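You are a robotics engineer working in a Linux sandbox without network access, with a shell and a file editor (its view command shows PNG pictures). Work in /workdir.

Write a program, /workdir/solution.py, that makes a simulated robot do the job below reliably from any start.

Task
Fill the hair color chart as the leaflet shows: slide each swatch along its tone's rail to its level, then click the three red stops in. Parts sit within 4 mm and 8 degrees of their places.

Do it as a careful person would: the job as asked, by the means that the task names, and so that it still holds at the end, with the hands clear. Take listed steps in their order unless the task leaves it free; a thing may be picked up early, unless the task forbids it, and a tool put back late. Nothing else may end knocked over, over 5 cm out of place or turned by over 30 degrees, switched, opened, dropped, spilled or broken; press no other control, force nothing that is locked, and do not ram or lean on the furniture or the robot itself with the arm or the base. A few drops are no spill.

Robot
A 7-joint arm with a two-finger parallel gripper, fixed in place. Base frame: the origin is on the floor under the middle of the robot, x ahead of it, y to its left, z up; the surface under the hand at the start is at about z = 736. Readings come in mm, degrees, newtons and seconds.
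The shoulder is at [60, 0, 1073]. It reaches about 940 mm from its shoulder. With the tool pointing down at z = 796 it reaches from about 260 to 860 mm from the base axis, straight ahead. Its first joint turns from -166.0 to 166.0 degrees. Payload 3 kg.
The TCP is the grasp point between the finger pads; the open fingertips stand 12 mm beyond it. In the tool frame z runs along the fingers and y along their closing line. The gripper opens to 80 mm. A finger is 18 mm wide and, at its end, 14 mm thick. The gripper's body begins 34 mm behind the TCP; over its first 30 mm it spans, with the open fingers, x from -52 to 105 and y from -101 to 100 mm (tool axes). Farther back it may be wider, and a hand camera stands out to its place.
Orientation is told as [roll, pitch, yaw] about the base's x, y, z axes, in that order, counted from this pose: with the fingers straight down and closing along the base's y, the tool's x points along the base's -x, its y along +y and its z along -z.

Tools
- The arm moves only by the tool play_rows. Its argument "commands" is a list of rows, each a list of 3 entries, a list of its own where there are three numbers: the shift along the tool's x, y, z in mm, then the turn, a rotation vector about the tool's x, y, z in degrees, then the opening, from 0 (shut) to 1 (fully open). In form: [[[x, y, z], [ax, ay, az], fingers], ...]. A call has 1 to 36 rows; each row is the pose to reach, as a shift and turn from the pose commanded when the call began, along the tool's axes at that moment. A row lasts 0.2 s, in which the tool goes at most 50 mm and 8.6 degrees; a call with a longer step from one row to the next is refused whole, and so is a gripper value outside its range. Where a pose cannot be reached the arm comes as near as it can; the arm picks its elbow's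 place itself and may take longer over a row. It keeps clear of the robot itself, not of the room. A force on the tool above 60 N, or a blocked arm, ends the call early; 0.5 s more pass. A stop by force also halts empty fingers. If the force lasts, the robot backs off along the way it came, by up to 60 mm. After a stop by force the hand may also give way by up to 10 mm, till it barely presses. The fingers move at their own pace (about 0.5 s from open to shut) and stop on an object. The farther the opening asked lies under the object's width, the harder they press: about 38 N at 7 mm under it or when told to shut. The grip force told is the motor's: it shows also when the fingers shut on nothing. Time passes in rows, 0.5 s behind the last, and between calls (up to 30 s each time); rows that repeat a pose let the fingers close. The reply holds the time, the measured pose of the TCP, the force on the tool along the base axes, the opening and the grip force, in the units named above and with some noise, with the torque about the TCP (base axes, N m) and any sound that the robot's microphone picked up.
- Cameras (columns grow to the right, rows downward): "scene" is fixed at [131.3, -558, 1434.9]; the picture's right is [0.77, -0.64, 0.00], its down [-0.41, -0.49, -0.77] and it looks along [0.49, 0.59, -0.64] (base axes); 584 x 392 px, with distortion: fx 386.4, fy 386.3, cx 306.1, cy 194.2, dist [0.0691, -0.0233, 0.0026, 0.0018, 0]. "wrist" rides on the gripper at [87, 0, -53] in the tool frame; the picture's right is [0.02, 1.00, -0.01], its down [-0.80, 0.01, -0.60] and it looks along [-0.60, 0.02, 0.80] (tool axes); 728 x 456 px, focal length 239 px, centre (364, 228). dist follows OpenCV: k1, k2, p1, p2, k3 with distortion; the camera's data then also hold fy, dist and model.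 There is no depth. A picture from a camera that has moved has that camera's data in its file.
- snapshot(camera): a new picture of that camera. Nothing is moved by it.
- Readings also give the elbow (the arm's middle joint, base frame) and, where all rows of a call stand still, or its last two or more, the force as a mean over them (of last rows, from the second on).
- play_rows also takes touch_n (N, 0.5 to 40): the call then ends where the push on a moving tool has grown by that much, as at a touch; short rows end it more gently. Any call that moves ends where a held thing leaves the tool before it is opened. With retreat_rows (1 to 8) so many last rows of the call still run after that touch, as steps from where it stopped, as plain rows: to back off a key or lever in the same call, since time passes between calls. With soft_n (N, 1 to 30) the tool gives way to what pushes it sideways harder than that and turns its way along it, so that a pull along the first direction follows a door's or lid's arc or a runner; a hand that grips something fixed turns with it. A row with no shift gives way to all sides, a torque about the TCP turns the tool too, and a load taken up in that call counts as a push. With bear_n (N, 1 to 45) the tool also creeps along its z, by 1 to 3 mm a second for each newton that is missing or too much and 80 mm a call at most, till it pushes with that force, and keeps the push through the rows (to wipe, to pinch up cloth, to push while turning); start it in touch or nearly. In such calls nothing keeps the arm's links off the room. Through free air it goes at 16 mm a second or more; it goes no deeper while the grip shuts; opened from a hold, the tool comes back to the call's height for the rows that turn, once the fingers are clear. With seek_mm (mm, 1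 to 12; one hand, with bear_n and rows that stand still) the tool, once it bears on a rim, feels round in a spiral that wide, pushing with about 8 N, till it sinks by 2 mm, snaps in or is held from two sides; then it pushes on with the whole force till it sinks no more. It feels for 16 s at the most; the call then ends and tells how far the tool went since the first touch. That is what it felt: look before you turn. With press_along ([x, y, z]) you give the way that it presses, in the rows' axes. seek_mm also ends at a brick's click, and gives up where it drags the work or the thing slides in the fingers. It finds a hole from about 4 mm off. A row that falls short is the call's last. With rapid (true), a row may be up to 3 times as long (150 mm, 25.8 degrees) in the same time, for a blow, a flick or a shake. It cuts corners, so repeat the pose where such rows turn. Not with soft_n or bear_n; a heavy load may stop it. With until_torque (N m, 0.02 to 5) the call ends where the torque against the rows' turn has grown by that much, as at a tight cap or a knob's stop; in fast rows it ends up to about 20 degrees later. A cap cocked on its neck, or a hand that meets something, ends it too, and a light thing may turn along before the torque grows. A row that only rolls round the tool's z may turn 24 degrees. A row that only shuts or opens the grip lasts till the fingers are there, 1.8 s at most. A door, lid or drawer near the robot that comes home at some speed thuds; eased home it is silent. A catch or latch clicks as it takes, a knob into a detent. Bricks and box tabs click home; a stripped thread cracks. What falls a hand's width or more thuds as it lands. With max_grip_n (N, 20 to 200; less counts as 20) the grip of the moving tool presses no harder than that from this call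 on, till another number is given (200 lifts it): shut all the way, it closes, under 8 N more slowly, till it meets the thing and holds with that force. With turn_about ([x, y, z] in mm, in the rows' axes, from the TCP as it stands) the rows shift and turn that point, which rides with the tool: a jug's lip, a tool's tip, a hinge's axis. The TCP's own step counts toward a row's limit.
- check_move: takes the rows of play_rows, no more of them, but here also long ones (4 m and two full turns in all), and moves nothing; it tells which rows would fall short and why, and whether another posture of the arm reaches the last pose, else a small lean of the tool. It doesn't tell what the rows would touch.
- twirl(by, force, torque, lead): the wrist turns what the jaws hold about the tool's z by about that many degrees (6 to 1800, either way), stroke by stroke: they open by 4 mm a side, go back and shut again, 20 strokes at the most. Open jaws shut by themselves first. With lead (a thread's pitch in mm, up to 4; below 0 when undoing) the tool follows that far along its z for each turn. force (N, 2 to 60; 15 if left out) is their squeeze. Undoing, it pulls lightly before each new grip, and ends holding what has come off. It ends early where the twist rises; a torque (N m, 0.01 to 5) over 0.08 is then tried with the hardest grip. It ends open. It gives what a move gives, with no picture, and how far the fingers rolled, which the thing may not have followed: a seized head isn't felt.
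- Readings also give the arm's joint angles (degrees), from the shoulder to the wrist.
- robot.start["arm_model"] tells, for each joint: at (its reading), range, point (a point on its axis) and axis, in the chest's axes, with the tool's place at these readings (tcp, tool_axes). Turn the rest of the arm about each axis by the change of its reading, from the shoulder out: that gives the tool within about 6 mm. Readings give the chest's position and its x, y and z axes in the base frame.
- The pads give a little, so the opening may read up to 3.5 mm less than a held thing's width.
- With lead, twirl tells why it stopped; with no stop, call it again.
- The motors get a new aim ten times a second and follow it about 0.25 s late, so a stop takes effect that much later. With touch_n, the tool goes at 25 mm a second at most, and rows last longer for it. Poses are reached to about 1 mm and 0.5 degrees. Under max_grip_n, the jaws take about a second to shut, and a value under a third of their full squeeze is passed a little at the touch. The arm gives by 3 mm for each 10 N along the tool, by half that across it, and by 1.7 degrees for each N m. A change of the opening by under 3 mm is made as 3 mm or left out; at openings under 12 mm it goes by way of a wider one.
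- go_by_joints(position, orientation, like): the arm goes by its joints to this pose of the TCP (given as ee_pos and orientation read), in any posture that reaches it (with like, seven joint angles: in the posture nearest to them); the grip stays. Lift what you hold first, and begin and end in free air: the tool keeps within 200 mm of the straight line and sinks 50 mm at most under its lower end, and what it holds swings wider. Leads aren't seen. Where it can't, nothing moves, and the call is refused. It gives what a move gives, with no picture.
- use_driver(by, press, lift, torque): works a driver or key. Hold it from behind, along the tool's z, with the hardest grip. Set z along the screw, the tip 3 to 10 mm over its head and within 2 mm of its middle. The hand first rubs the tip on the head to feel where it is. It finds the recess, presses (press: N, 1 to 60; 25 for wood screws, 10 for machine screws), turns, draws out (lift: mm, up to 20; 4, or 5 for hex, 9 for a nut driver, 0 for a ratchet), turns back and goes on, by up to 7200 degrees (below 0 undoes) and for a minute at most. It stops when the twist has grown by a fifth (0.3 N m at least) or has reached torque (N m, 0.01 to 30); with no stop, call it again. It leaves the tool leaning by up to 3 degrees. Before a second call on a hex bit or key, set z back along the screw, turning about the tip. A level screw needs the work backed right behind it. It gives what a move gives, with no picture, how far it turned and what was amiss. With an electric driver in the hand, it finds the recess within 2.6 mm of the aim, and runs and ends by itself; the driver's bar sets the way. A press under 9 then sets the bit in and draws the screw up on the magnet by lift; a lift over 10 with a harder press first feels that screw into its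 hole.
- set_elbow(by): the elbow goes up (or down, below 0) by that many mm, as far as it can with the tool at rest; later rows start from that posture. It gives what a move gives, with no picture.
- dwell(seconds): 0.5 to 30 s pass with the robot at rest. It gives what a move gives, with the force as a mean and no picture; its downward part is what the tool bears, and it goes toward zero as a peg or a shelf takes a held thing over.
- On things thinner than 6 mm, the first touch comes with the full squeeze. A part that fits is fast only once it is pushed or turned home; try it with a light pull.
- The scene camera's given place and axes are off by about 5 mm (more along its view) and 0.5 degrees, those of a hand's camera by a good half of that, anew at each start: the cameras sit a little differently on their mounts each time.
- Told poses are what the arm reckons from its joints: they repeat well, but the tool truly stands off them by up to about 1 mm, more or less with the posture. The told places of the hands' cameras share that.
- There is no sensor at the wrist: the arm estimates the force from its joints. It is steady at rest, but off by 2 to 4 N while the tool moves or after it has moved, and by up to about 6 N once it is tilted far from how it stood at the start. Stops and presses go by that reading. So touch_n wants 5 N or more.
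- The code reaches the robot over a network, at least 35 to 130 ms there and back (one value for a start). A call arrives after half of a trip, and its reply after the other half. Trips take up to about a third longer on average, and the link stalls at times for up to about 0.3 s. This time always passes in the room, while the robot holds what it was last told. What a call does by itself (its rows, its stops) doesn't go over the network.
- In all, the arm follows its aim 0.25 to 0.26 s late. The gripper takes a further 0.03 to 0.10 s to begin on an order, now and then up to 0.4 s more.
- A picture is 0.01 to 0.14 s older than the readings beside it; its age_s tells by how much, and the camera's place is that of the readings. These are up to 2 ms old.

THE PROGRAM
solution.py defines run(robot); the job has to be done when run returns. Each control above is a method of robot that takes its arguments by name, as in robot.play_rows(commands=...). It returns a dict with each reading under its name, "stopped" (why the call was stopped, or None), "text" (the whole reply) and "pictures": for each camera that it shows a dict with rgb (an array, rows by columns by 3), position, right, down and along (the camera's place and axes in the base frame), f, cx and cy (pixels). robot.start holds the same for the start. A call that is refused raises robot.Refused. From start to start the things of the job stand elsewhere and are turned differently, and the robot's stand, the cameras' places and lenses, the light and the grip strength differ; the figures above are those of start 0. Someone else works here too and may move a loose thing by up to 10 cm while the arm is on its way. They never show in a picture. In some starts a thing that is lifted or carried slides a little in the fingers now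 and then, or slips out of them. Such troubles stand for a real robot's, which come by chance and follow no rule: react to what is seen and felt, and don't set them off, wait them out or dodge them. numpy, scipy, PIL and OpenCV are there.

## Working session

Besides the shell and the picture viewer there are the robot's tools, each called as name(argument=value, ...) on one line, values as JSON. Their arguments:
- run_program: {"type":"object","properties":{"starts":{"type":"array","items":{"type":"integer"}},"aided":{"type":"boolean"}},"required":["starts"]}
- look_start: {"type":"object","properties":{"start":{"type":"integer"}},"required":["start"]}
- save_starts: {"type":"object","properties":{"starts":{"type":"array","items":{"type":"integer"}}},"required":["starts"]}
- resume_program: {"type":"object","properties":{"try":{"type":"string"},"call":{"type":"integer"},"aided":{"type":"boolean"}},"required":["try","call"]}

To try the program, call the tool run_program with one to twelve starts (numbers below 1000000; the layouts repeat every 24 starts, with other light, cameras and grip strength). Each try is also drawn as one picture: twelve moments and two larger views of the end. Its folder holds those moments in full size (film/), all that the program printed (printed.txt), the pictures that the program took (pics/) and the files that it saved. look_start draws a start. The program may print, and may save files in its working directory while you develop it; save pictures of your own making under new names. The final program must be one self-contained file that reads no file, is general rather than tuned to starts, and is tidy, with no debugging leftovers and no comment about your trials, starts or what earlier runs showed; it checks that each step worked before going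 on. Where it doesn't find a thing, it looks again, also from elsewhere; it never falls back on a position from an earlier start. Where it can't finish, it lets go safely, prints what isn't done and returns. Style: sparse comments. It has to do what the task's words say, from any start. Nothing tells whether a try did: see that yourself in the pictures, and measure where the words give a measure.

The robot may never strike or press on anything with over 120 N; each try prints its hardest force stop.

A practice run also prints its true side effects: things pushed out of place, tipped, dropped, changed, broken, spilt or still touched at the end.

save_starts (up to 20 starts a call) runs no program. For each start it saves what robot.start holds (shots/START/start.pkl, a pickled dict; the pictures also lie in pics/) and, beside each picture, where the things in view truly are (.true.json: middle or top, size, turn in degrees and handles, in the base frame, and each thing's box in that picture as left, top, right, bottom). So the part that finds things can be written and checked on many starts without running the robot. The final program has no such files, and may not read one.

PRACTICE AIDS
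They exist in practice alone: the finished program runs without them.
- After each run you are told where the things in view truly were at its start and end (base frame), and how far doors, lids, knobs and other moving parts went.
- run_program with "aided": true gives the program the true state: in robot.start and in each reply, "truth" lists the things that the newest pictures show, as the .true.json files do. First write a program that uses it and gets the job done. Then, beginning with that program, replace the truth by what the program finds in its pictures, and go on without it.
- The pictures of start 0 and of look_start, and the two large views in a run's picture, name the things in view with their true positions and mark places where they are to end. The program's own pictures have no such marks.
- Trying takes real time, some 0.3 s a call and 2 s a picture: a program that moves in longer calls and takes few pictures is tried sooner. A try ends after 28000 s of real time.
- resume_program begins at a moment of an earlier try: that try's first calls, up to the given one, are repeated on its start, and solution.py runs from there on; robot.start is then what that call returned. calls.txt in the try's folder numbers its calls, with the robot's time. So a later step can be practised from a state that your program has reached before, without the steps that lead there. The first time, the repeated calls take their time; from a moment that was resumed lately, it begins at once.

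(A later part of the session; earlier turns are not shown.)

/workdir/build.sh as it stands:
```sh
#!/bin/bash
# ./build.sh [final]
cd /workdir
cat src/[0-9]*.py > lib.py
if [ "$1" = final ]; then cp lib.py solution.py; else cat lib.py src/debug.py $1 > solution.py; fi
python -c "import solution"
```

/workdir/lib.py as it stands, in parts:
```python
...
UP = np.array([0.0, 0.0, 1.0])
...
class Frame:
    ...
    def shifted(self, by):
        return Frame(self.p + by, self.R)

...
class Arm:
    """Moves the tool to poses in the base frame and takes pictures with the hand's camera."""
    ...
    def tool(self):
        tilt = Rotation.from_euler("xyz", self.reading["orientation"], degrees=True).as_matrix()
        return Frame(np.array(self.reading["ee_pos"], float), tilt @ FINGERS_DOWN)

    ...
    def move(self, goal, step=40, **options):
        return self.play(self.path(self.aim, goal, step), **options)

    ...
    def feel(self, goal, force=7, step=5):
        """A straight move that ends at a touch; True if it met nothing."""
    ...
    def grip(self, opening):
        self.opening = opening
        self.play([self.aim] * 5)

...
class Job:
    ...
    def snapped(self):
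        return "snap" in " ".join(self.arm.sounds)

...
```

```bash
cd /workdir && grep -E "stopped" runs/024_start323/log.txt | grep -v "changed by as much" | cut -c1-260; echo; ./lg 024_323 180 214
```

```text
 545    play 1 [ 0.6 -0.2  2.5]  -> [507.4, 138.5, 764.2] [0.0, -0.2, 3.3] F [-1.6, 1.3, 0.7] w 10.9 snap stopped in row 1: the force on the tool passed its limit at  t 825.3 q [35, 26, -14, 140, 23, 15, -3]
 614    play 1 [ 0.5 -0.2  2.5]  -> [504.5, 207.3, 764.1] [0.1, 0.0, 3.3] F [-5.2, -1.3, 5.0] w 10.9 snap stopped in row 1: the force on the tool passed its limit at  t 930.0 q [40, 28, -12, 136, 19, 17, 8]

 180 play 4 [24.8 -7.9 30. ] -> [620.2,-286.1,779.3] [-0.1,0.1,-49.8] F [0.3,0.2,-0.9] w 26.5 t 270.4 q [4,46,-32,106,37,39,0]
 181 play 2 [-0.2 0.9 0.2] -> [621.7,-285.1,779.1] [-0.1,0.2,-49.8] F [0.9,0.2,-0.9] w 26.5 t 271.4 q [4,46,-32,106,37,39,0]
 182 play 6 [-0. -0.9 20.3] 8 -> [621.5,-285.9,758.4] [-0.1,0.1,-49.8] F [-0.4,0.3,0.5] w 26.5 t 273.2 q [2,48,-30,104,38,38,-1]
 183 play 5 [0. 0. 0.] -> [621.4,-285.9,758.5] [-0.1,0.1,-49.3] F [-0.6,0.6,0.4] w 8.6 t 275.1 q [2,48,-30,105,38,38,-1]
 183 > lift
 184 play 2 [ 0. 0. -30.] -> [620.8,-285.3,788.5] [-0.1,0.2,-49.3] F [-0.2,0.5,-0.3] w 8.6 t 276.1 q [4,45,-32,106,36,40,0]
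 184 > lower_into_pocket C
 185 play 26 [396.4 189.5 -24.3] -> [507.8,138.1,813.0] [0.2,-0.2,3.4] F [0.1,0.0,-0.5] w 8.6 t 281.9 q [43,18,-23,142,20,21,-1]
 186 snap wrist
 186 < board_is_in_place True
 187 play 4 [-0.6 0.8 12.8] -> [508.2,139.9,800.3] [-0.3,0.0,3.4] F [-0.2,0.5,-0.8] w 8.6 t 283.6 q [44,21,-23,142,23,21,-3]
 188 play 2 [-0.1 -0.9 1.1] -> [508.9,138.3,799.0] [-0.3,0.0,3.4] F [-0.4,-0.4,0.1] w 8.6 t 284.6 q [44,21,-23,141,23,20,-3]
 189 play 4 [ 0. 0. 17.8] 8 -> [508.8,139.2,780.7] [-0.2,0.0,3.4] F [-0.4,0.8,-0.2] w 8.6 t 286.1 q [42,24,-20,140,26,18,-5]
 190 play 8 [ 0. 0. 16.] 6 -> [509.1,138.1,773.9] [-0.3,0.0,3.4] F [-0.9,0.6,2.3] w 8.6 STOP 6: touch t 288.1 q [41,25,-19,140,27,18,-6]
 191 play 5 [0. 0. 8.7] 6 -> [508.9,138.6,773.9] [-0.3,0.0,3.4] F [-0.6,0.7,0.7] w 8.6 STOP 3: touch t 289.3 q [41,25,-19,140,27,18,-6]
 192 play 3 [-0. 1. -4.] -> [508.7,139.6,778.0] [-0.2,0.0,3.4] F [0.0,1.4,-0.4] w 8.6 t 290.5 q [41,25,-20,140,26,18,-5]
 193 play 7 [ 0. 0. 12.7] 6 -> [508.6,139.3,773.9] [-0.3,0.0,3.4] F [-0.5,0.5,0.7] w 8.6 STOP 5: touch t 292.1 q [41,25,-19,140,27,18,-5]
 194 play 3 [ 0. -2. -4.] -> [508.3,138.3,777.9] [-0.3,0.0,3.4] F [-1.2,0.3,-1.3] w 8.6 t 293.4 q [41,25,-20,140,26,18,-5]
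 195 play 7 [ 0. 0. 12.7] 6 -> [508.3,137.9,773.9] [-0.2,0.0,3.4] F [0.2,0.4,-0.1] w 8.6 STOP 4: touch t 294.9 q [40,25,-19,140,26,17,-6]
 196 play 3 [-1.3 1. -4. ] -> [509.6,138.3,778.1] [-0.3,0.0,3.4] F [0.2,0.3,-0.7] w 8.6 t 296.1 q [41,25,-19,140,26,18,-5]
 197 play 7 [ 0. 0. 12.7] 6 -> [509.9,138.8,774.1] [-0.3,0.0,3.4] F [-0.2,-0.3,-0.4] w 8.6 STOP 5: touch t 297.8 q [40,26,-19,140,26,18,-5]
 198 play 3 [-0. 1. -4.] -> [510.4,139.8,778.0] [-0.3,0.0,3.4] F [0.3,0.0,-0.9] w 8.6 t 299.0 q [41,25,-19,140,26,18,-5]
 199 play 7 [ 0. 0. 12.9] 6 -> [509.8,140.1,773.9] [-0.3,0.0,3.4] F [-0.2,0.0,1.1] w 8.6 STOP 5: touch t 300.6 q [40,26,-19,140,26,18,-5]
 200 play 3 [ 0. -2. -4.] -> [509.9,137.8,778.1] [-0.3,0.0,3.4] F [0.1,0.4,0.2] w 8.6 t 301.9 q [41,25,-19,140,26,18,-5]
 201 play 7 [ 0. 0. 12.7] 6 -> [509.6,138.5,773.8] [-0.2,0.0,3.4] F [-0.5,1.9,0.8] w 8.6 STOP 5: touch t 303.5 q [40,25,-19,140,26,18,-5]
 202 play 3 [ 2.6 1. -4. ] -> [507.6,138.7,777.4] [-0.3,0.0,3.4] F [1.1,0.7,0.3] w 8.6 t 304.7 q [41,25,-19,141,26,18,-5]
 203 play 7 [ 0. 0. 12.6] 6 -> [507.7,139.0,773.7] [-0.3,0.0,3.4] F [0.4,-0.3,0.3] w 8.6 STOP 4: touch t 306.2 q [40,25,-18,140,26,17,-5]
 204 play 3 [-0. 1. -4.] -> [507.6,139.3,777.8] [-0.3,-0.1,3.4] F [2.6,-1.4,0.3] w 8.6 t 307.4 q [41,25,-19,141,26,18,-5]
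 205 play 7 [ 0. 0. 12.5] 6 -> [507.6,140.1,773.8] [-0.3,0.0,3.4] F [0.8,0.6,-0.2] w 8.6 STOP 5: touch t 309.0 q [40,25,-18,140,26,17,-5]
 206 play 3 [ 0. -2. -4.] -> [507.8,137.9,777.4] [-0.3,-0.1,3.4] F [1.7,-0.4,0.6] w 8.6 t 310.2 q [40,25,-19,141,26,18,-5]
 207 play 7 [ 0. 0. 12.6] 6 -> [507.8,138.2,773.9] [-0.3,0.0,3.4] F [-0.1,0.5,0.4] w 8.6 STOP 5: touch t 311.9 q [40,25,-18,140,26,17,-5]
 207 ! lower_into_pocket it doesn't go into the pocket
 207 ! advance it doesn't go into the pocket
 207 > recover
 207 > put_down F[ 621. -285.7 757.1]y130
 208 play 27 [ -88.1 -428.9 -14.4] -> [620.9,-285.4,788.0] [0.2,0.0,-49.5] F [0.1,-1.3,-0.5] w 8.6 t 317.9 q [4,45,-33,106,37,40,0]
 209 play 2 [-0.3 -0.1 11.2] -> [620.9,-285.4,777.0] [0.2,0.0,-49.5] F [0.1,-0.2,0.3] w 8.6 t 318.9 q [4,46,-32,106,37,39,-1]
 210 play 14 [-0.3 -0.2 26.2] 6 -> [621.6,-286.0,762.4] [0.2,0.0,-49.5] F [0.5,1.1,-0.9] w 8.6 STOP 11: the force on the tool changed by as much t 321.7 q [3,48,-31,105,3
 210 < put_down True
 210 > let_go F[ 621. -285.7 757.1]y130
 211 play 5 [0. 0. 0.] -> [621.0,-285.8,762.1] [0.2,0.0,-49.5] F [0.1,0.2,-1.2] w 20.8 t 323.5 q [3,48,-31,105,38,38,-1]
 212 play 2 [ 0. 0. -30.] -> [620.8,-285.8,791.6] [0.1,0.1,-49.4] F [-0.1,-0.4,-1.6] w 20.8 t 324.5 q [4,44,-32,106,36,40,0]
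 212 > find 5C C
 212 > examine <5C [ 621. -285.7 757.1] 130 s=0.00> F[ 621. -285.7 758.8]y130
 213 play 5 [-64.4 3.6 -34. ] -> [665.5,-332.3,825.9] [0.1,0.1,-49.5] F [0.8,-0.4,0.0] w 80.1 t 326.2 q [-1,49,-33,91,33,50,2]
 214 snap wrist
 214 < recognize <5C [ 621.7 -285.5 757.1] 131 s=0.94>
```

```bash
cd /workdir && ./lg 024_323 508 522; echo ...; ./lg 024_323 530 550; echo ...; ./lg 024_323 598 618
```

```text
 508 play 5 [0. 0. 0.] -> [691.3,-18.4,755.4] [0.1,0.1,-77.4] F [0.1,1.2,0.0] w 10.9 t 777.3 q [27,49,-30,104,38,38,52]
 508 > lift
 509 play 2 [ 0. 0. -30.] -> [690.8,-18.5,785.0] [0.0,0.1,-77.3] F [0.7,1.1,0.8] w 10.9 t 778.3 q [29,45,-32,106,36,40,53]
 509 > lower_into_pocket N
 510 play 15 [ 125.2 -154.8 -28. ] -> [512.8,69.6,813.6] [-0.1,-0.1,3.2] F [0.3,0.6,0.5] w 10.9 t 781.9 q [34,17,-22,144,18,20,-7]
 511 snap wrist
 511 < board_is_in_place True
 512 play 4 [ 0.4 0.4 17.2] -> [512.1,69.7,795.6] [-0.2,-0.1,3.2] F [0.2,1.3,-0.1] w 10.9 t 783.5 q [32,20,-19,144,21,18,-10]
 513 play 2 [-0.3 0.3 0.2] -> [512.1,69.8,795.8] [-0.1,-0.1,3.2] F [0.2,1.3,-0.1] w 10.9 t 784.6 q [32,20,-19,144,21,18,-10]
 514 play 4 [ 0. 0. 18.4] 8 -> [512.9,70.2,777.1] [-0.1,-0.1,3.2] F [0.5,0.6,0.1] w 10.9 t 786.0 q [30,23,-16,143,24,16,-12]
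 515 play 8 [ 0. 0. 16.] 6 -> [512.5,70.1,768.0] [-0.1,-0.1,3.2] F [-0.3,0.2,2.1] w 10.9 STOP 7: touch t 788.0 q [30,25,-16,142,26,15,-13]
 515 > push_home N
 515 > press
 516 play 1 [0. 0. 2.5] -> [512.7,70.1,767.9] [0.0,-0.2,3.5] F [0.4,-0.1,6.8] w 10.9 t 789.0 q [29,25,-16,142,26,15,-14]
 517 play 1 [-0.1 -0.1 2.5] -> [512.8,70.1,767.9] [0.0,-0.1,3.6] F [-3.7,-0.2,13.5] w 10.9 t 789.9 q [29,25,-16,142,26,15,-14]
 518 play 1 [ 0.6 -0. 2.5] -> [512.8,70.0,767.8] [0.0,-0.2,3.6] F [-3.5,-1.0,18.5] w 10.9 t 790.7 q [29,25,-16,142,26,15,-14]
 519 play 1 [ 0.5 -0.2 2.5] -> [513.0,70.0,767.7] [0.0,-0.3,3.6] F [-5.6,-1.6,26.1] w 10.9 t 791.6 q [29,25,-16,142,26,15,-14]
 520 play 1 [ 0.9 -0.2 2.5] -> [513.3,70.0,767.5] [0.0,-0.6,3.6] F [-4.5,-0.6,29.7] w 10.9 t 792.4 q [29,25,-15,142,26,14,-14]
 521 play 1 [ 0.7 -0.1 2.5] -> [512.9,69.9,764.1] [-0.1,-0.4,3.6] F [-1.6,-1.5,27.0] w 11.2 snap t 793.2 q [29,26,-15,142,27,14,-14]
 522 play 3 [ -3.4 0.6 -11.1] -> [513.0,69.9,764.1] [-0.1,-0.1,3.6] F [-1.5,-2.4,1.7] w 10.9 t 794.5 q [29,26,-15,142,26,15,-14]
 522 > let_go F[512.4 70. 768.5]y-177
...
 530 play 2 [-0.7 0.6 -0.2] -> [689.3,-93.3,779.3] [0.1,0.1,-34.5] F [-0.2,0.7,0.4] w 27.0 t 804.6 q [15,44,-24,105,28,37,8]
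 531 play 7 [ 0.8 -0.2 24.2] 8 -> [688.1,-92.6,755.2] [0.1,0.1,-34.5] F [-1.1,0.9,1.5] w 27.0 t 806.6 q [15,47,-24,104,31,36,7]
 532 play 5 [0. 0. 0.] -> [688.0,-92.6,755.1] [0.1,0.1,-34.5] F [-1.2,0.8,1.5] w 10.9 t 808.4 q [15,47,-24,104,31,36,7]
 532 > lift
 533 play 2 [ 0. 0. -30.] -> [687.9,-92.5,785.2] [0.1,0.1,-34.5] F [0.1,0.0,-0.3] w 10.9 t 809.5 q [16,43,-26,105,29,38,8]
 533 > lower_into_pocket C
 534 play 19 [279.9 88.9 -28. ] -> [507.7,139.1,813.0] [-0.1,0.2,3.4] F [0.9,-0.4,-0.3] w 10.9 t 813.9 q [40,18,-20,142,17,22,2]
 535 snap wrist
 535 < board_is_in_place True
 536 play 4 [-0.6 -0.2 16.6] -> [508.3,139.3,795.8] [-0.1,0.2,3.4] F [0.7,1.2,0.4] w 10.9 t 815.5 q [39,21,-18,142,20,20,0]
 537 play 2 [-0. -0.3 0.4] -> [508.3,139.3,796.0] [-0.1,0.2,3.4] F [0.7,1.1,0.6] w 10.9 t 816.5 q [39,21,-18,142,20,20,0]
 538 play 4 [-0. 0. 18.6] 8 -> [508.5,138.7,777.7] [-0.2,-0.2,3.3] F [0.1,-0.3,0.1] w 10.9 t 818.0 q [37,24,-16,141,22,17,-2]
 539 play 8 [-0. 0. 16.] 6 -> [507.8,139.0,767.8] [-0.2,-0.2,3.3] F [0.3,0.0,0.8] w 10.9 STOP 7: touch t 820.0 q [36,26,-15,140,23,16,-3]
 539 > push_home C
 539 > press
 540 play 1 [-0. 0. 2.5] -> [508.0,138.9,767.6] [-0.1,0.0,3.3] F [-4.1,0.1,8.5] w 10.9 t 820.8 q [36,26,-14,140,23,16,-3]
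 541 play 1 [0.7 0.1 2.5] -> [507.9,139.0,767.6] [-0.1,-0.2,3.3] F [-3.9,-1.1,13.7] w 10.9 t 821.7 q [36,26,-14,140,23,16,-3]
 542 play 1 [ 0.7 -0.1 2.5] -> [507.9,139.0,767.5] [-0.1,-0.3,3.3] F [-3.6,-2.4,20.7] w 10.9 t 822.5 q [36,26,-14,140,23,16,-3]
 543 play 1 [ 0.7 -0.4 2.5] -> [507.9,139.0,767.5] [-0.1,-0.4,3.3] F [-4.5,-0.8,25.3] w 10.9 t 823.4 q [36,26,-14,140,23,15,-3]
 544 play 1 [ 0.8 -0.1 2.5] -> [508.0,139.0,767.3] [0.0,-0.6,3.3] F [-3.5,-1.5,29.1] w 10.9 t 824.2 q [36,26,-14,140,23,15,-3]
 545 play 1 [ 0.6 -0.2 2.5] -> [507.4,138.5,764.2] [0.0,-0.2,3.3] F [-1.6,1.3,0.7] w 10.9 snap STOP 1: the force on the tool passed its limit at t 825.3 q [35,26,-14,140,
 546 play 1 [0. 0. 0.] -> [507.4,138.4,764.2] [0.0,-0.2,3.3] F [-2.1,1.1,1.7] w 10.9 t 826.1 q [35,26,-14,140,23,15,-3]
 546 > let_go F[508.3 139. 768.5]y-177
 547 play 5 [0. 0. 0.] -> [508.2,138.1,764.3] [-0.2,-0.7,3.3] F [1.5,0.0,0.5] w 20.8 t 828.0 q [35,26,-14,140,23,14,-3]
 548 play 2 [ -0.1 0. -30. ] -> [507.2,138.6,794.2] [-0.2,-0.7,3.3] F [-0.4,0.0,-0.4] w 20.8 t 829.0 q [38,21,-18,142,20,18,0]
 548 < push_home True
 548 < advance True
 548 > fit stop V
 548 > find stop V
 548 > examine <stop [460.9 528.6 757.1] 131 s=0.99> F[460.9 528.6 755.1]y131
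 549 play 12 [-18.8 344. -32.1] -> [506.1,483.2,826.2] [0.3,-0.2,-48.5] F [0.2,0.2,0.2] w 80.1 t 832.1 q [69,40,-24,102,22,42,82]
 550 snap wrist
 550 < recognize <stop [460.9 529.4 757.1] 132 s=0.98>
...
 598 play 7 [ 0.3 -0.4 24.3] 8 -> [461.6,529.1,754.2] [0.0,0.1,-48.6] F [-0.4,0.2,0.8] w 26.8 t 906.1 q [70,49,-18,97,23,38,87]
 599 play 5 [0. 0. 0.] -> [461.6,529.1,754.2] [0.0,0.1,-48.6] F [-0.4,0.2,0.8] w 10.9 t 908.0 q [70,49,-18,97,23,38,87]
 599 > lift
 600 play 2 [ 0. 0. -30.] -> [461.5,528.9,784.7] [0.0,0.1,-48.6] F [0.1,0.6,-0.1] w 10.9 t 909.1 q [71,46,-20,98,22,40,88]
 600 > lower_into_pocket V
 601 play 21 [-269.2 -180.4 -28. ] -> [503.9,208.2,813.0] [-0.1,-0.2,3.4] F [0.3,0.0,0.3] w 10.9 t 914.0 q [43,20,-16,139,14,23,12]
 602 snap wrist
 602 < board_is_in_place False
 602 > follow_board
 603 play 11 [-115.7 -51.7 -92.4] -> [622.6,163.0,906.0] [-0.1,-0.2,3.4] F [1.1,-0.2,0.9] w 10.9 t 917.0 q [38,20,-22,119,11,42,5]
 604 snap wrist
 605 play 11 [115.6 51.9 109.5] -> [503.6,208.3,796.2] [0.1,0.2,3.4] F [0.5,0.0,-0.8] w 10.9 t 920.0 q [42,23,-15,138,16,21,10]
 606 play 2 [-0.6 -0.4 0.8] -> [504.6,208.0,795.1] [0.1,0.2,3.3] F [0.4,0.6,-0.1] w 10.9 t 921.0 q [42,23,-15,138,16,21,10]
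 607 play 4 [-0. -0. 17.7] 8 -> [504.9,207.9,777.9] [0.1,0.2,3.4] F [0.5,0.1,0.4] w 10.9 t 922.4 q [41,26,-13,137,18,19,9]
 608 play 8 [-0. -0. 16.] 6 -> [504.9,207.9,768.1] [0.1,0.2,3.3] F [0.8,0.3,1.3] w 10.9 STOP 8: touch t 924.6 q [40,27,-12,136,19,18,8]
 608 > push_home V
 608 > press
 609 play 1 [-0. -0. 2.5] -> [505.0,207.9,768.1] [0.1,0.2,3.3] F [-0.5,-0.4,5.5] w 10.9 t 925.5 q [40,27,-12,136,19,18,8]
 610 play 1 [ 0.2 -0.1 2.5] -> [505.0,208.0,768.0] [0.1,0.2,3.3] F [-2.9,-1.6,13.3] w 10.9 t 926.4 q [40,27,-12,136,19,18,8]
 611 play 1 [ 0.6 -0.3 2.5] -> [504.9,207.9,768.0] [0.2,0.1,3.3] F [-1.7,-0.8,17.2] w 10.9 t 927.2 q [40,27,-12,136,19,18,8]
 612 play 1 [ 0.4 -0.2 2.5] -> [505.0,208.0,767.9] [0.2,0.0,3.3] F [-3.8,-1.9,24.3] w 10.9 t 928.0 q [40,27,-12,136,19,18,8]
 613 play 1 [ 0.8 -0.3 2.5] -> [505.0,208.0,767.8] [0.3,-0.2,3.3] F [-2.1,-0.9,28.2] w 10.9 t 928.9 q [40,27,-12,136,19,17,8]
 614 play 1 [ 0.5 -0.2 2.5] -> [504.5,207.3,764.1] [0.1,0.0,3.3] F [-5.2,-1.3,5.0] w 10.9 snap STOP 1: the force on the tool passed its limit at t 930.0 q [40,28,-12,136,
 615 play 1 [0. 0. 0.] -> [504.5,207.3,764.1] [0.1,0.0,3.3] F [-4.4,-1.3,2.7] w 10.9 t 930.8 q [40,28,-12,136,19,17,8]
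 615 > let_go F[504.2 207.9 768.5]y-177
 616 play 5 [0. 0. 0.] -> [504.5,207.3,764.2] [0.1,0.0,3.3] F [-0.9,0.7,0.1] w 20.8 t 933.2 q [40,28,-12,136,19,17,8]
 617 play 2 [ -0. 0.1 -30. ] -> [505.2,207.9,794.1] [0.1,0.0,3.4] F [0.8,0.4,-0.2] w 20.8 t 934.4 q [42,23,-14,138,16,21,10]
 617 < push_home True
 617 < advance True
 617 > withdraw
 617 > recover
 618 play 7 [ 65.5 -25.8 -185.9] -> [440.7,177.4,979.3] [0.1,-0.1,3.3] F [0.3,1.2,-1.3] w 20.8 t 936.5 q [44,-15,-20,149,-7,45,27]
```

```bash
cd /workdir && cat > pr.py <<'E'
import glob,re,sys,numpy as np
for f in sorted(sum((glob.glob(f'runs/{r}_start*/log.txt') for r in sys.argv[1:]),[])):
    L=open(f).read().split('\n'); out=[]
    for i,l in enumerate(L):
        if '> press' in l:
            F=[];j=i+1;snap=False;p=None
            while j<len(L) and 'play' in L[j]:
                m=re.search(r'-> (\[.*?\]) .*F (\[.*?\])',L[j]); p=eval(m[1]); F.append(eval(m[2])[2]); snap|='snap' in L[j]; j+=1
            out.append(f"r{np.hypot(p[0]-60,p[1]):.0f}:{'/'.join(f'{x:.0f}' for x in F[:-1][-4:])}{'*' if snap else ''}")
    print(f.split('/')[1],'  '.join(out))
E
python pr.py 015 016 017 018 019 020 021 022 024
```

```text
015_start16 
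015_start17 
015_start18 
015_start19 
015_start20 
015_start21 
016_start1 r666:24/29/33/36*  r594:16/23/27/31*  r523:18/26/30/37*
016_start19 
016_start3 r697:6/10/13*  r618:11/15/22/25*  r540:5/12/18*
016_start4 
016_start6 r681:6/9*  r613:6/9*  r546:3/8*
016_start9 r738:  r666:  r593:
018_start0 r660:18/20/26/28*  r588:6/10/13*  r516:6/12/16/21*
018_start10 r749:  r675:  r600:
018_start19 r695:30/35/39/40*  r624:28/28/33/37*  r554:23/28/27/32*
018_start2 r667:4/6*  r595:4/11/13*  r523:6/14/17/21*
018_start4 r707:6/11/15/19*  r641:11/14/20/21*  r575:5/13/16/21*
018_start5 r672:26/31/35/38*  r595:24/30/33/36*  r518:22/27/33/34*
018_start7 r671:8/12/17/20*  r600:6/10/13*  r530:8/13/17/22*
018_start8 r616:10/14/20/24*  r675:4/7/11/17*  r735:18/22/25/25*
020_start107 r458:16/24/28/33*  r468:12/16/24/27*  r490:15/22/27/31*
020_start108 r577:27/33/36/42*  r510:25/30/36/37*  r443:8/13/18/26*
020_start109 r684:25/28/33/36*  r612:18/23/28/31*  r540:22/26/32/33*
020_start110 r705:8/11/15/18*  r638:7/8*  r570:5/12/13*
020_start111 r687:21/26/30/33*  r618:30/35/39/40*  r549:8/12/16/22*
020_start112 r677:  r603:  r530:
020_start113 r728:27/29/35/35*  r661:28/32/36/40*  r593:22/26/32/33*
020_start114 r645:22/25/31/31*  r647:8/12/18/20*  r656:23/28/32/36*
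020_start118 r721:  r648:3/7*  r575:
020_start119 r654:6/12/14*  r577:5/11/15/20*  r499:
021_start107 r458:15/24/28/34*  r469:12/17/24/25*  r490:
021_start111 r687:22/26/29/32*  r618:30/34/38/40*  r549:5/11/16/22*
021_start114 r645:24/30/33/36*  r647:12/16/22/22*  r655:24/29/32/37*
021_start118 r721:  r648:  r576:
021_start121 r666:11/14/20/22*  r593:17/22/27/33*  r523:14/18/25/29*
021_start123 r696:26/29/34/37*  r618:4/10/14/17*  r540:17/22/27/31*
021_start126 r681:10/13/19/21*  r614:  r547:5/12/15*
021_start129 r738:28/32/36/37*  r666:21/26/30/34*  r594:24/31/34/39*
021_start139 r696:10/13/19/20*  r624:6/11/14/19*  r553:6/10/15/19*
021_start140 r512:4/10*  r586:4/10/14*  r660:5/8*
021_start141 r688:8/9*  r616:6/10/10*  r543:7/10*
022_start216 r659:6/8*  r587:5/9*  r515:9/11*
022_start217 r666:6/10/13/17*  r593:  r522:8/14*
022_start222 r681:31/36/38/42*  r614:26/31/35/38*  r546:24/29/35/36*
022_start231 r687:28/31/35/37*  r619:29/32/37/40*  r550:25/32/36/39*
022_start233 r729:4/9/13/15*  r661:17/20/23/26*  r593:7/12/17*
022_start234 r645:6/10/15*  r647:7/10/14*  r656:6/8*
022_start235 r695:27/31/36/39*  r624:24/30/34/38*  r553:24/30/36/39*
022_start236 r512:  r586:  r660:
024_start323 r458:18/26/30/27*  r468:21/25/29/1*  r490:17/24/28/5*
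```

```bash
cd /workdir && cat > pr.py <<'E'
import glob,re,sys,numpy as np
for f in sorted(sum((glob.glob(f'runs/{r}*/log.txt') for r in sys.argv[1:]),[])):
    L=open(f).read().split('\n'); out=[]
    for i,l in enumerate(L):
        if '> press' in l:
            F=[];Z=[];j=i+1;snap=False
            while j<len(L) and 'play' in L[j]:
                m=re.search(r'-> (\[.*?\]) .*F (\[.*?\]) w (\S+)',L[j]); Z.append(eval(m[1])[2]); F.append(eval(m[2])[2]); snap|='snap' in L[j]; j+=1; w=m[3]
            if len(F)>2: out.append(f"F{F[-3]:3.0f} creep{Z[0]-Z[-3]:4.1f} jump{Z[-3]-Z[-2]:4.1f}")
    if out: print(f.split('/')[1].replace('_start','_'),w,' | '.join(out))
E
python pr.py 016 018 020 021 022 024; grep -h -m2 -i "gripper_force\|grip" runs/007*/printed.txt | cut -c1-200
```

```text
016_1 11.5 F 33 creep 0.4 jump 1.0 | F 27 creep 0.2 jump 1.0 | F 30 creep 0.3 jump 0.9
016_3 12.2 F 10 creep 0.1 jump 1.0 | F 22 creep 0.3 jump 0.9 | F 12 creep 0.1 jump 1.1
016_6 10.6 F  6 creep 0.0 jump 0.9 | F  6 creep 0.0 jump 1.1 | F  3 creep 0.0 jump 1.0
018_0 11.3 F 26 creep 0.2 jump 0.8 | F 10 creep 0.1 jump 1.2 | F 16 creep 0.1 jump 1.0
018_19 11.3 F 39 creep 2.8 jump 1.1 | F 33 creep 2.9 jump 1.1 | F 27 creep 2.5 jump 1.5
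018_2 10.8 F  4 creep 0.0 jump 0.7 | F 11 creep 0.1 jump 1.0 | F 17 creep 0.2 jump 0.7
018_4 10.4 F 15 creep 0.2 jump 0.8 | F 20 creep 0.2 jump 1.2 | F 16 creep 0.2 jump 0.9
018_5 11.7 F 35 creep 0.3 jump 1.0 | F 33 creep 0.4 jump 0.9 | F 33 creep 0.2 jump 1.1
018_7 11.2 F 17 creep 0.3 jump 0.7 | F 10 creep 0.2 jump 1.0 | F 17 creep 0.1 jump 1.0
018_8 10.4 F 20 creep 0.3 jump 0.9 | F 11 creep 0.2 jump 0.9 | F 25 creep 0.4 jump 1.4
020_107 10.9 F 28 creep 0.2 jump 1.0 | F 24 creep 0.2 jump 1.0 | F 27 creep 0.3 jump 1.1
020_108 10.4 F 36 creep 0.3 jump 0.9 | F 36 creep 0.2 jump 1.2 | F 18 creep 0.2 jump 0.8
020_109 11.0 F 33 creep 0.4 jump 1.0 | F 28 creep 0.3 jump 0.9 | F 32 creep 0.2 jump 0.8
020_110 10.4 F 15 creep 0.2 jump 0.8 | F  7 creep 0.0 jump 1.0 | F 12 creep 0.2 jump 0.9
020_111 10.4 F 30 creep 0.2 jump 1.0 | F 39 creep 0.4 jump 1.0 | F 16 creep 0.2 jump 1.0
020_113 10.6 F 35 creep 0.4 jump 0.9 | F 36 creep 0.3 jump 1.0 | F 32 creep 0.3 jump 0.8
020_114 10.9 F 31 creep 0.2 jump 0.7 | F 18 creep 0.1 jump 1.0 | F 32 creep 0.0 jump 1.2
020_118 11.1 F  3 creep 0.0 jump 1.2
020_119 12.1 F 12 creep 0.2 jump 1.0 | F 15 creep 0.2 jump 0.9
021_107 10.9 F 28 creep 0.2 jump 1.2 | F 24 creep 0.2 jump 1.1
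021_111 10.4 F 29 creep 0.2 jump 1.3 | F 38 creep 0.3 jump 0.9 | F 16 creep 0.2 jump 0.8
021_114 10.9 F 33 creep 0.4 jump 0.6 | F 22 creep 0.3 jump 0.9 | F 32 creep 0.7 jump 0.6
021_121 11.6 F 20 creep 0.3 jump 0.9 | F 27 creep 0.3 jump 0.6 | F 25 creep 0.3 jump 0.9
021_123 12.2 F 34 creep 0.3 jump 1.2 | F 14 creep 0.2 jump 1.2 | F 27 creep 0.3 jump 1.1
021_126 10.5 F 19 creep 0.2 jump 0.9 | F 12 creep 0.2 jump 0.9
021_129 11.4 F 36 creep 0.4 jump 0.5 | F 30 creep 0.3 jump 1.3 | F 34 creep 0.4 jump 0.7
021_139 11.0 F 19 creep 0.2 jump 0.8 | F 14 creep 0.2 jump 0.9 | F 15 creep 0.1 jump 1.0
021_140 11.5 F  4 creep 0.0 jump 1.1 | F 10 creep 0.3 jump 0.8 | F  5 creep 0.0 jump 0.8
021_141 11.2 F  8 creep 0.0 jump 0.9 | F 10 creep 0.0 jump 0.9 | F  7 creep 0.0 jump 1.1
022_216 11.2 F  6 creep 0.0 jump 0.9 | F  5 creep 0.0 jump 1.0 | F  9 creep 0.0 jump 0.9
022_217 11.5 F 13 creep 0.2 jump 0.9 | F  8 creep 0.0 jump 1.2
022_222 10.7 F 38 creep 0.4 jump 1.0 | F 35 creep 0.3 jump 0.9 | F 35 creep 0.3 jump 1.0
022_231 10.3 F 35 creep 0.4 jump 0.8 | F 37 creep 0.4 jump 0.7 | F 36 creep 0.3 jump 1.1
022_233 10.4 F 13 creep 0.2 jump 1.0 | F 23 creep 0.2 jump 0.9 | F 12 creep 0.2 jump 0.8
022_234 10.9 F 10 creep 0.2 jump 0.7 | F 10 creep 0.1 jump 0.9 | F  6 creep 0.0 jump 1.2
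022_235 11.1 F 36 creep 0.3 jump 0.9 | F 34 creep 0.4 jump 1.0 | F 36 creep 0.3 jump 0.8
024_323 10.9 F 30 creep 0.4 jump 3.4 | F 29 creep 0.3 jump 3.1 | F 28 creep 0.3 jump 3.7
gripper_width: 11.3
gripper_force: 37.8
```

```bash
cd /workdir
grep -A14 -m1 '> press' runs/018_start19/log.txt | cut -c1-150
cat > src/presstest.py <<'E'

_init3 = Job.__init__
def _init4(self, robot):
    _init3(self, robot); self.to_do = self.to_do[12:]
Job.__init__ = _init4
_old_press = Job.press
def _press(self):
    arm = self.arm
    if self.snapped(): return
    z = arm.tool.p[2]; base = Frame(arm.tool.p, arm.aim.R)
    arm.aim = base
    arm.grip(22)
    arm.move(base.shifted(20 * UP), 15)
    arm.grip(0)
    arm.feel(base, 6, 2)
    _old_press(self)
    if arm.reading['stopped']: print(arm.reading['stopped'])
Job.press = _press
_play = Arm.play
def _play2(self, poses, **o):
    r = _play(self, poses, **o)
    if not r and 'limit' in self.reading['stopped']: print(self.reading['stopped'])
    return r
Arm.play = _play2
E
./build.sh src/presstest.py
```

```text
 508 > press
 509    play 1 [-0.  -0.   2.5]  -> [755.2, -27.1, 776.6] [0.1, 0.1, 97.8] F [-2.8, 1.7, 5.4] w 11.3   t 782.9 q [-31, 57, 36, 88, -41, 49, -78]
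 510    play 1 [-0.3  0.4  2.5]  -> [755.2, -27.0, 776.6] [0.0, 0.2, 97.8] F [-5.0, 0.3, 11.2] w 11.3   t 783.7 q [-31, 57, 36, 87, -41, 49, -78]
 511    play 1 [-0.1  0.8  2.5]  -> [755.1, -27.0, 776.6] [-0.1, 0.2, 97.8] F [-4.3, 0.7, 14.3] w 11.3   t 784.4 q [-31, 57, 36, 88, -41, 49, -78]
 512    play 1 [-0.2  0.7  2.5]  -> [755.1, -27.0, 776.5] [-0.3, 0.2, 97.8] F [-2.9, 0.1, 18.6] w 11.3   t 785.2 q [-31, 57, 36, 88, -41, 48, -78]
 513    play 1 [-0.   0.4  2.5]  -> [755.1, -27.0, 776.5] [-0.4, 0.2, 97.8] F [-4.8, 0.0, 22.8] w 11.3   t 785.9 q [-31, 57, 36, 88, -41, 48, -78]
 514    play 1 [-0.1  0.8  2.5]  -> [755.2, -27.1, 776.4] [-0.5, 0.0, 97.8] F [-4.8, 0.7, 27.1] w 11.3   t 786.7 q [-31, 57, 36, 88, -41, 48, -78]
 515    play 1 [-0.2  0.7  2.5]  -> [755.1, -27.2, 775.4] [-0.6, 0.1, 97.8] F [-3.7, 0.7, 29.3] w 11.3   t 787.4 q [-31, 57, 36, 88, -41, 48, -78]
 516    play 1 [-0.2  0.6  2.5]  -> [755.0, -27.1, 773.9] [-0.7, 0.1, 97.7] F [-3.0, 0.5, 30.0] w 11.5   t 788.1 q [-31, 57, 35, 88, -41, 48, -78]
 517    play 1 [-0.1  0.5  2.5]  -> [754.9, -27.1, 773.8] [-0.9, 0.1, 97.8] F [-2.9, 1.0, 35.1] w 11.5   t 788.9 q [-31, 57, 35, 88, -41, 47, -78]
 518    play 1 [-0.2  0.4  2.5]  -> [755.0, -27.1, 773.8] [-0.9, 0.1, 97.7] F [-4.7, 1.2, 38.7] w 11.5   t 789.6 q [-31, 57, 35, 88, -41, 47, -78]
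 519    play 1 [-0.3  0.7  2.5]  -> [754.8, -27.0, 772.7] [-1.0, 0.1, 97.7] F [-5.9, 0.1, 40.5] w 11.5 snap  t 790.4 q [-31, 57, 35, 88, -41, 47, -78]
 520    play 5 [  1.   -5.8 -23.5]  -> [754.8, -26.9, 772.8] [-0.5, 0.0, 97.8] F [-2.4, 0.3, 0.3] w 11.5   t 791.9 q [-31, 57, 35, 88, -41, 48, -78]
 520 > let_go F[755.2 -27.7 778.1]y-82
 521    play 5 [0. 0. 0.]  -> [754.9, -26.9, 772.8] [0.0, 0.1, 97.8] F [-1.2, 0.0, -0.7] w 21.4   t 793.7 q [-31, 57, 35, 88, -41, 48, -78]
```

run_program(starts=[323,222,235,19], aided=true)

```text
start 323: the program ran to its end; ended at 199 s after 136 calls; force stops 0; side effects: none; picture: runs/025_start323/film.png
truly, at the start (base frame, mm): color chart board middle [581.0, 155.0, 744.0], turned -177.0 degrees; hair swatch middle [376.0, 356.0, 745.0], turned -173.0 degrees; hair swatch middle [578.0, -31.0, 745.0], turned -108.0 degrees; hair swatch middle [436.0, 16.0, 745.0], turned 148.0 degrees; hair swatch middle [782.0, 417.0, 745.0], turned -161.0 degrees; hair swatch middle [637.0, -273.0, 745.0], turned 130.0 degrees; hair swatch middle [656.0, 373.0, 745.0], turned -88.0 degrees; hair swatch middle [508.0, 384.0, 745.0], turned 58.0 degrees; hair swatch middle [716.0, -168.0, 745.0], turned -179.0 degrees; hair swatch middle [488.0, -216.0, 745.0], turned 12.0 degrees; hair swatch middle [664.0, 549.0, 745.0], turned -69.0 degrees; hair swatch middle [586.0, -153.0, 745.0], turned 177.0 degrees; hair swatch middle [796.0, 301.0, 745.0], turned -68.0 degrees; rail stop middle [689.0, -93.0, 745.0], turned 145.0 degrees; rail stop middle [461.0, 530.0, 745.0], turned -48.0 degrees; rail stop middle [691.0, -18.0, 745.0], turned 103.0 degrees
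truly, at the end (base frame, mm): color chart board middle [582.0, 155.0, 744.0], turned -177.0 degrees; hair swatch middle [376.0, 356.0, 745.0], turned -173.0 degrees; hair swatch middle [507.0, -39.0, 745.0], turned -113.0 degrees; hair swatch middle [436.0, 16.0, 745.0], turned 148.0 degrees; hair swatch middle [782.0, 417.0, 745.0], turned -161.0 degrees; hair swatch middle [637.0, -273.0, 745.0], turned 130.0 degrees; hair swatch middle [656.0, 373.0, 745.0], turned -88.0 degrees; hair swatch middle [508.0, 384.0, 745.0], turned 58.0 degrees; hair swatch middle [716.0, -168.0, 745.0], turned -179.0 degrees; hair swatch middle [488.0, -216.0, 745.0], turned 12.0 degrees; hair swatch middle [664.0, 549.0, 745.0], turned -69.0 degrees; hair swatch middle [586.0, -153.0, 745.0], turned 177.0 degrees; hair swatch middle [796.0, 301.0, 745.0], turned -68.0 degrees; rail stop middle [505.0, 208.0, 757.0], turned -177.0 degrees; rail stop middle [513.0, 70.0, 757.0], turned 3.0 degrees; rail stop middle [509.0, 139.0, 757.0], turned -177.0 degrees
The chart is filled and its three stops are in.
calls 135 real 198 troubles [] {'advance': 3, 'survey': 1}
dx 152(-135,-11) 45(129,-11) 112(70,-11) -166(-172,-11) -11(370,-11) -38(-135,-11) 19(-155,-11) -65(270,-11) 74(305,-11) -56(-310,-11) 3(248,-11) -173(-55,-11) 1 1 1

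start 222: the program ran to its end; ended at 230 s after 157 calls; force stops 0; side effects: none; picture: runs/025_start222/film.png
truly, at the start (base frame, mm): color chart board middle [644.0, 54.0, 744.0], turned -76.0 degrees; hair swatch middle [628.0, -321.0, 745.0], turned -24.0 degrees; hair swatch middle [638.0, 380.0, 745.0], turned 40.0 degrees; hair swatch middle [396.0, 310.0, 745.0], turned -151.0 degrees; hair swatch middle [839.0, 284.0, 745.0], turned 14.0 degrees; hair swatch middle [516.0, 460.0, 745.0], turned -122.0 degrees; hair swatch middle [512.0, -327.0, 745.0], turned 128.0 degrees; hair swatch middle [720.0, 254.0, 745.0], turned -90.0 degrees; hair swatch middle [714.0, 332.0, 745.0], turned -104.0 degrees; hair swatch middle [470.0, 171.0, 745.0], turned -164.0 degrees; hair swatch middle [444.0, -107.0, 745.0], turned -157.0 degrees; hair swatch middle [686.0, -226.0, 745.0], turned -138.0 degrees; hair swatch middle [421.0, 1.0, 745.0], turned -12.0 degrees; rail stop middle [353.0, -137.0, 745.0], turned -120.0 degrees; rail stop middle [615.0, 203.0, 745.0], turned 133.0 degrees; rail stop middle [743.0, -134.0, 745.0], turned 32.0 degrees
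truly, at the end (base frame, mm): color chart board middle [644.0, 54.0, 744.0], turned -76.0 degrees; hair swatch middle [628.0, -321.0, 745.0], turned -24.0 degrees; hair swatch middle [638.0, 380.0, 745.0], turned 40.0 degrees; hair swatch middle [396.0, 310.0, 745.0], turned -151.0 degrees; hair swatch middle [839.0, 284.0, 745.0], turned 14.0 degrees; hair swatch middle [516.0, 460.0, 745.0], turned -122.0 degrees; hair swatch middle [512.0, -327.0, 745.0], turned 128.0 degrees; hair swatch middle [720.0, 254.0, 745.0], turned -90.0 degrees; hair swatch middle [714.0, 332.0, 745.0], turned -104.0 degrees; hair swatch middle [470.0, 171.0, 745.0], turned -164.0 degrees; hair swatch middle [444.0, -107.0, 745.0], turned -157.0 degrees; hair swatch middle [686.0, -226.0, 745.0], turned -138.0 degrees; hair swatch middle [421.0, 1.0, 745.0], turned -12.0 degrees; rail stop middle [742.0, 3.0, 756.0], turned 104.0 degrees; rail stop middle [606.0, -32.0, 756.0], turned -76.0 degrees; rail stop middle [674.0, -15.0, 756.0], turned 104.0 degrees
The chart is filled and its three stops are in.
calls 156 real 229 troubles [] {'advance': 4, 'move_aside': 1, 'survey': 1}
dx 317(-29,-12) -267(13,-12) -259(-98,-12) -125(185,-12) -375(-15,-12) 294(-143,-12) -125(62,-12) -202(75,-12) -106(-60,-12) 64(-154,-12) 239(-19,-12) -15(-150,-12) -1 -0 -0

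start 235: the program ran to its end; ended at 214 s after 155 calls; force stops 0; side effects: none; picture: runs/025_start235/film.png
truly, at the start (base frame, mm): color chart board middle [661.0, 38.0, 753.0], turned -82.0 degrees; hair swatch middle [407.0, -79.0, 754.0], turned -6.0 degrees; hair swatch middle [471.0, 116.0, 754.0], turned 140.0 degrees; hair swatch middle [461.0, 237.0, 754.0], turned 153.0 degrees; hair swatch middle [752.0, -226.0, 754.0], turned 156.0 degrees; hair swatch middle [782.0, 261.0, 754.0], turned 3.0 degrees; hair swatch middle [532.0, -450.0, 754.0], turned -16.0 degrees; hair swatch middle [634.0, -162.0, 754.0], turned 95.0 degrees; hair swatch middle [654.0, -328.0, 754.0], turned 169.0 degrees; hair swatch middle [568.0, 276.0, 754.0], turned -135.0 degrees; hair swatch middle [847.0, 347.0, 754.0], turned -65.0 degrees; hair swatch middle [660.0, 239.0, 754.0], turned 62.0 degrees; hair swatch middle [409.0, -366.0, 754.0], turned 26.0 degrees; rail stop middle [499.0, -305.0, 754.0], turned 23.0 degrees; rail stop middle [570.0, 425.0, 754.0], turned 35.0 degrees; rail stop middle [535.0, -135.0, 754.0], turned -64.0 degrees
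truly, at the end (base frame, mm): color chart board middle [661.0, 39.0, 753.0], turned -82.0 degrees; hair swatch middle [407.0, -79.0, 754.0], turned -6.0 degrees; hair swatch middle [471.0, 116.0, 754.0], turned 140.0 degrees; hair swatch middle [461.0, 237.0, 754.0], turned 153.0 degrees; hair swatch middle [752.0, -226.0, 754.0], turned 156.0 degrees; hair swatch middle [782.0, 261.0, 754.0], turned 3.0 degrees; hair swatch middle [532.0, -450.0, 754.0], turned -16.0 degrees; hair swatch middle [634.0, -162.0, 754.0], turned 95.0 degrees; hair swatch middle [654.0, -328.0, 754.0], turned 169.0 degrees; hair swatch middle [568.0, 276.0, 754.0], turned -135.0 degrees; hair swatch middle [847.0, 347.0, 754.0], turned -65.0 degrees; hair swatch middle [660.0, 239.0, 754.0], turned 62.0 degrees; hair swatch middle [409.0, -366.0, 754.0], turned 26.0 degrees; rail stop middle [683.0, -36.0, 766.0], turned 98.0 degrees; rail stop middle [611.0, -46.0, 766.0], turned -82.0 degrees; rail stop middle [755.0, -26.0, 766.0], turned 98.0 degrees
The chart is filled and its three stops are in.
calls 154 real 213 troubles [] {'advance': 3, 'survey': 1, 'look_around': 1}
dx 40(-185,-12) -50(-96,-12) -171(-90,-12) 231(-8,-12) -153(86,-12) 424(-110,-12) 152(29,-12) 319(27,-12) -196(21,-12) -229(162,-12) -147(35,-12) 325(-221,-12) 0 1 -0

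start 19: the program ran to its end; ended at 222 s after 155 calls; force stops 0; side effects: none; picture: runs/025_start19/film.png
truly, at the start (base frame, mm): color chart board middle [661.0, 38.0, 753.0], turned -82.0 degrees; hair swatch middle [407.0, -79.0, 754.0], turned -6.0 degrees; hair swatch middle [471.0, 116.0, 754.0], turned 140.0 degrees; hair swatch middle [461.0, 237.0, 754.0], turned 153.0 degrees; hair swatch middle [752.0, -226.0, 754.0], turned 156.0 degrees; hair swatch middle [782.0, 261.0, 754.0], turned 3.0 degrees; hair swatch middle [532.0, -450.0, 754.0], turned -16.0 degrees; hair swatch middle [634.0, -162.0, 754.0], turned 95.0 degrees; hair swatch middle [654.0, -328.0, 754.0], turned 169.0 degrees; hair swatch middle [568.0, 276.0, 754.0], turned -135.0 degrees; hair swatch middle [847.0, 347.0, 754.0], turned -65.0 degrees; hair swatch middle [660.0, 239.0, 754.0], turned 62.0 degrees; hair swatch middle [409.0, -366.0, 754.0], turned 26.0 degrees; rail stop middle [499.0, -305.0, 754.0], turned 23.0 degrees; rail stop middle [570.0, 425.0, 754.0], turned 35.0 degrees; rail stop middle [535.0, -135.0, 754.0], turned -64.0 degrees
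truly, at the end (base frame, mm): color chart board middle [661.0, 38.0, 753.0], turned -82.0 degrees; hair swatch middle [407.0, -79.0, 754.0], turned -6.0 degrees; hair swatch middle [471.0, 116.0, 754.0], turned 140.0 degrees; hair swatch middle [461.0, 237.0, 754.0], turned 153.0 degrees; hair swatch middle [752.0, -226.0, 754.0], turned 156.0 degrees; hair swatch middle [782.0, 261.0, 754.0], turned 3.0 degrees; hair swatch middle [634.0, -162.0, 754.0], turned 95.0 degrees; hair swatch middle [654.0, -328.0, 754.0], turned 169.0 degrees; hair swatch middle [568.0, 276.0, 754.0], turned -135.0 degrees; hair swatch middle [847.0, 347.0, 754.0], turned -65.0 degrees; hair swatch middle [660.0, 239.0, 754.0], turned 62.0 degrees; hair swatch middle [409.0, -366.0, 754.0], turned 26.0 degrees; rail stop middle [755.0, -27.0, 766.0], turned 98.0 degrees; rail stop middle [611.0, -46.0, 766.0], turned -82.0 degrees; rail stop middle [683.0, -36.0, 766.0], turned 98.0 degrees
The chart is filled and its three stops are in.
calls 154 real 221 troubles [] {'advance': 3, 'survey': 1, 'look_around': 1}
dx 39(-186,-12) -51(-96,-12) -172(-90,-12) 230(-8,-12) -154(87,-12) 151(28,-12) 318(26,-12) -197(21,-12) -230(163,-12) -148(35,-12) 324(-222,-12) 0 0 -0
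```

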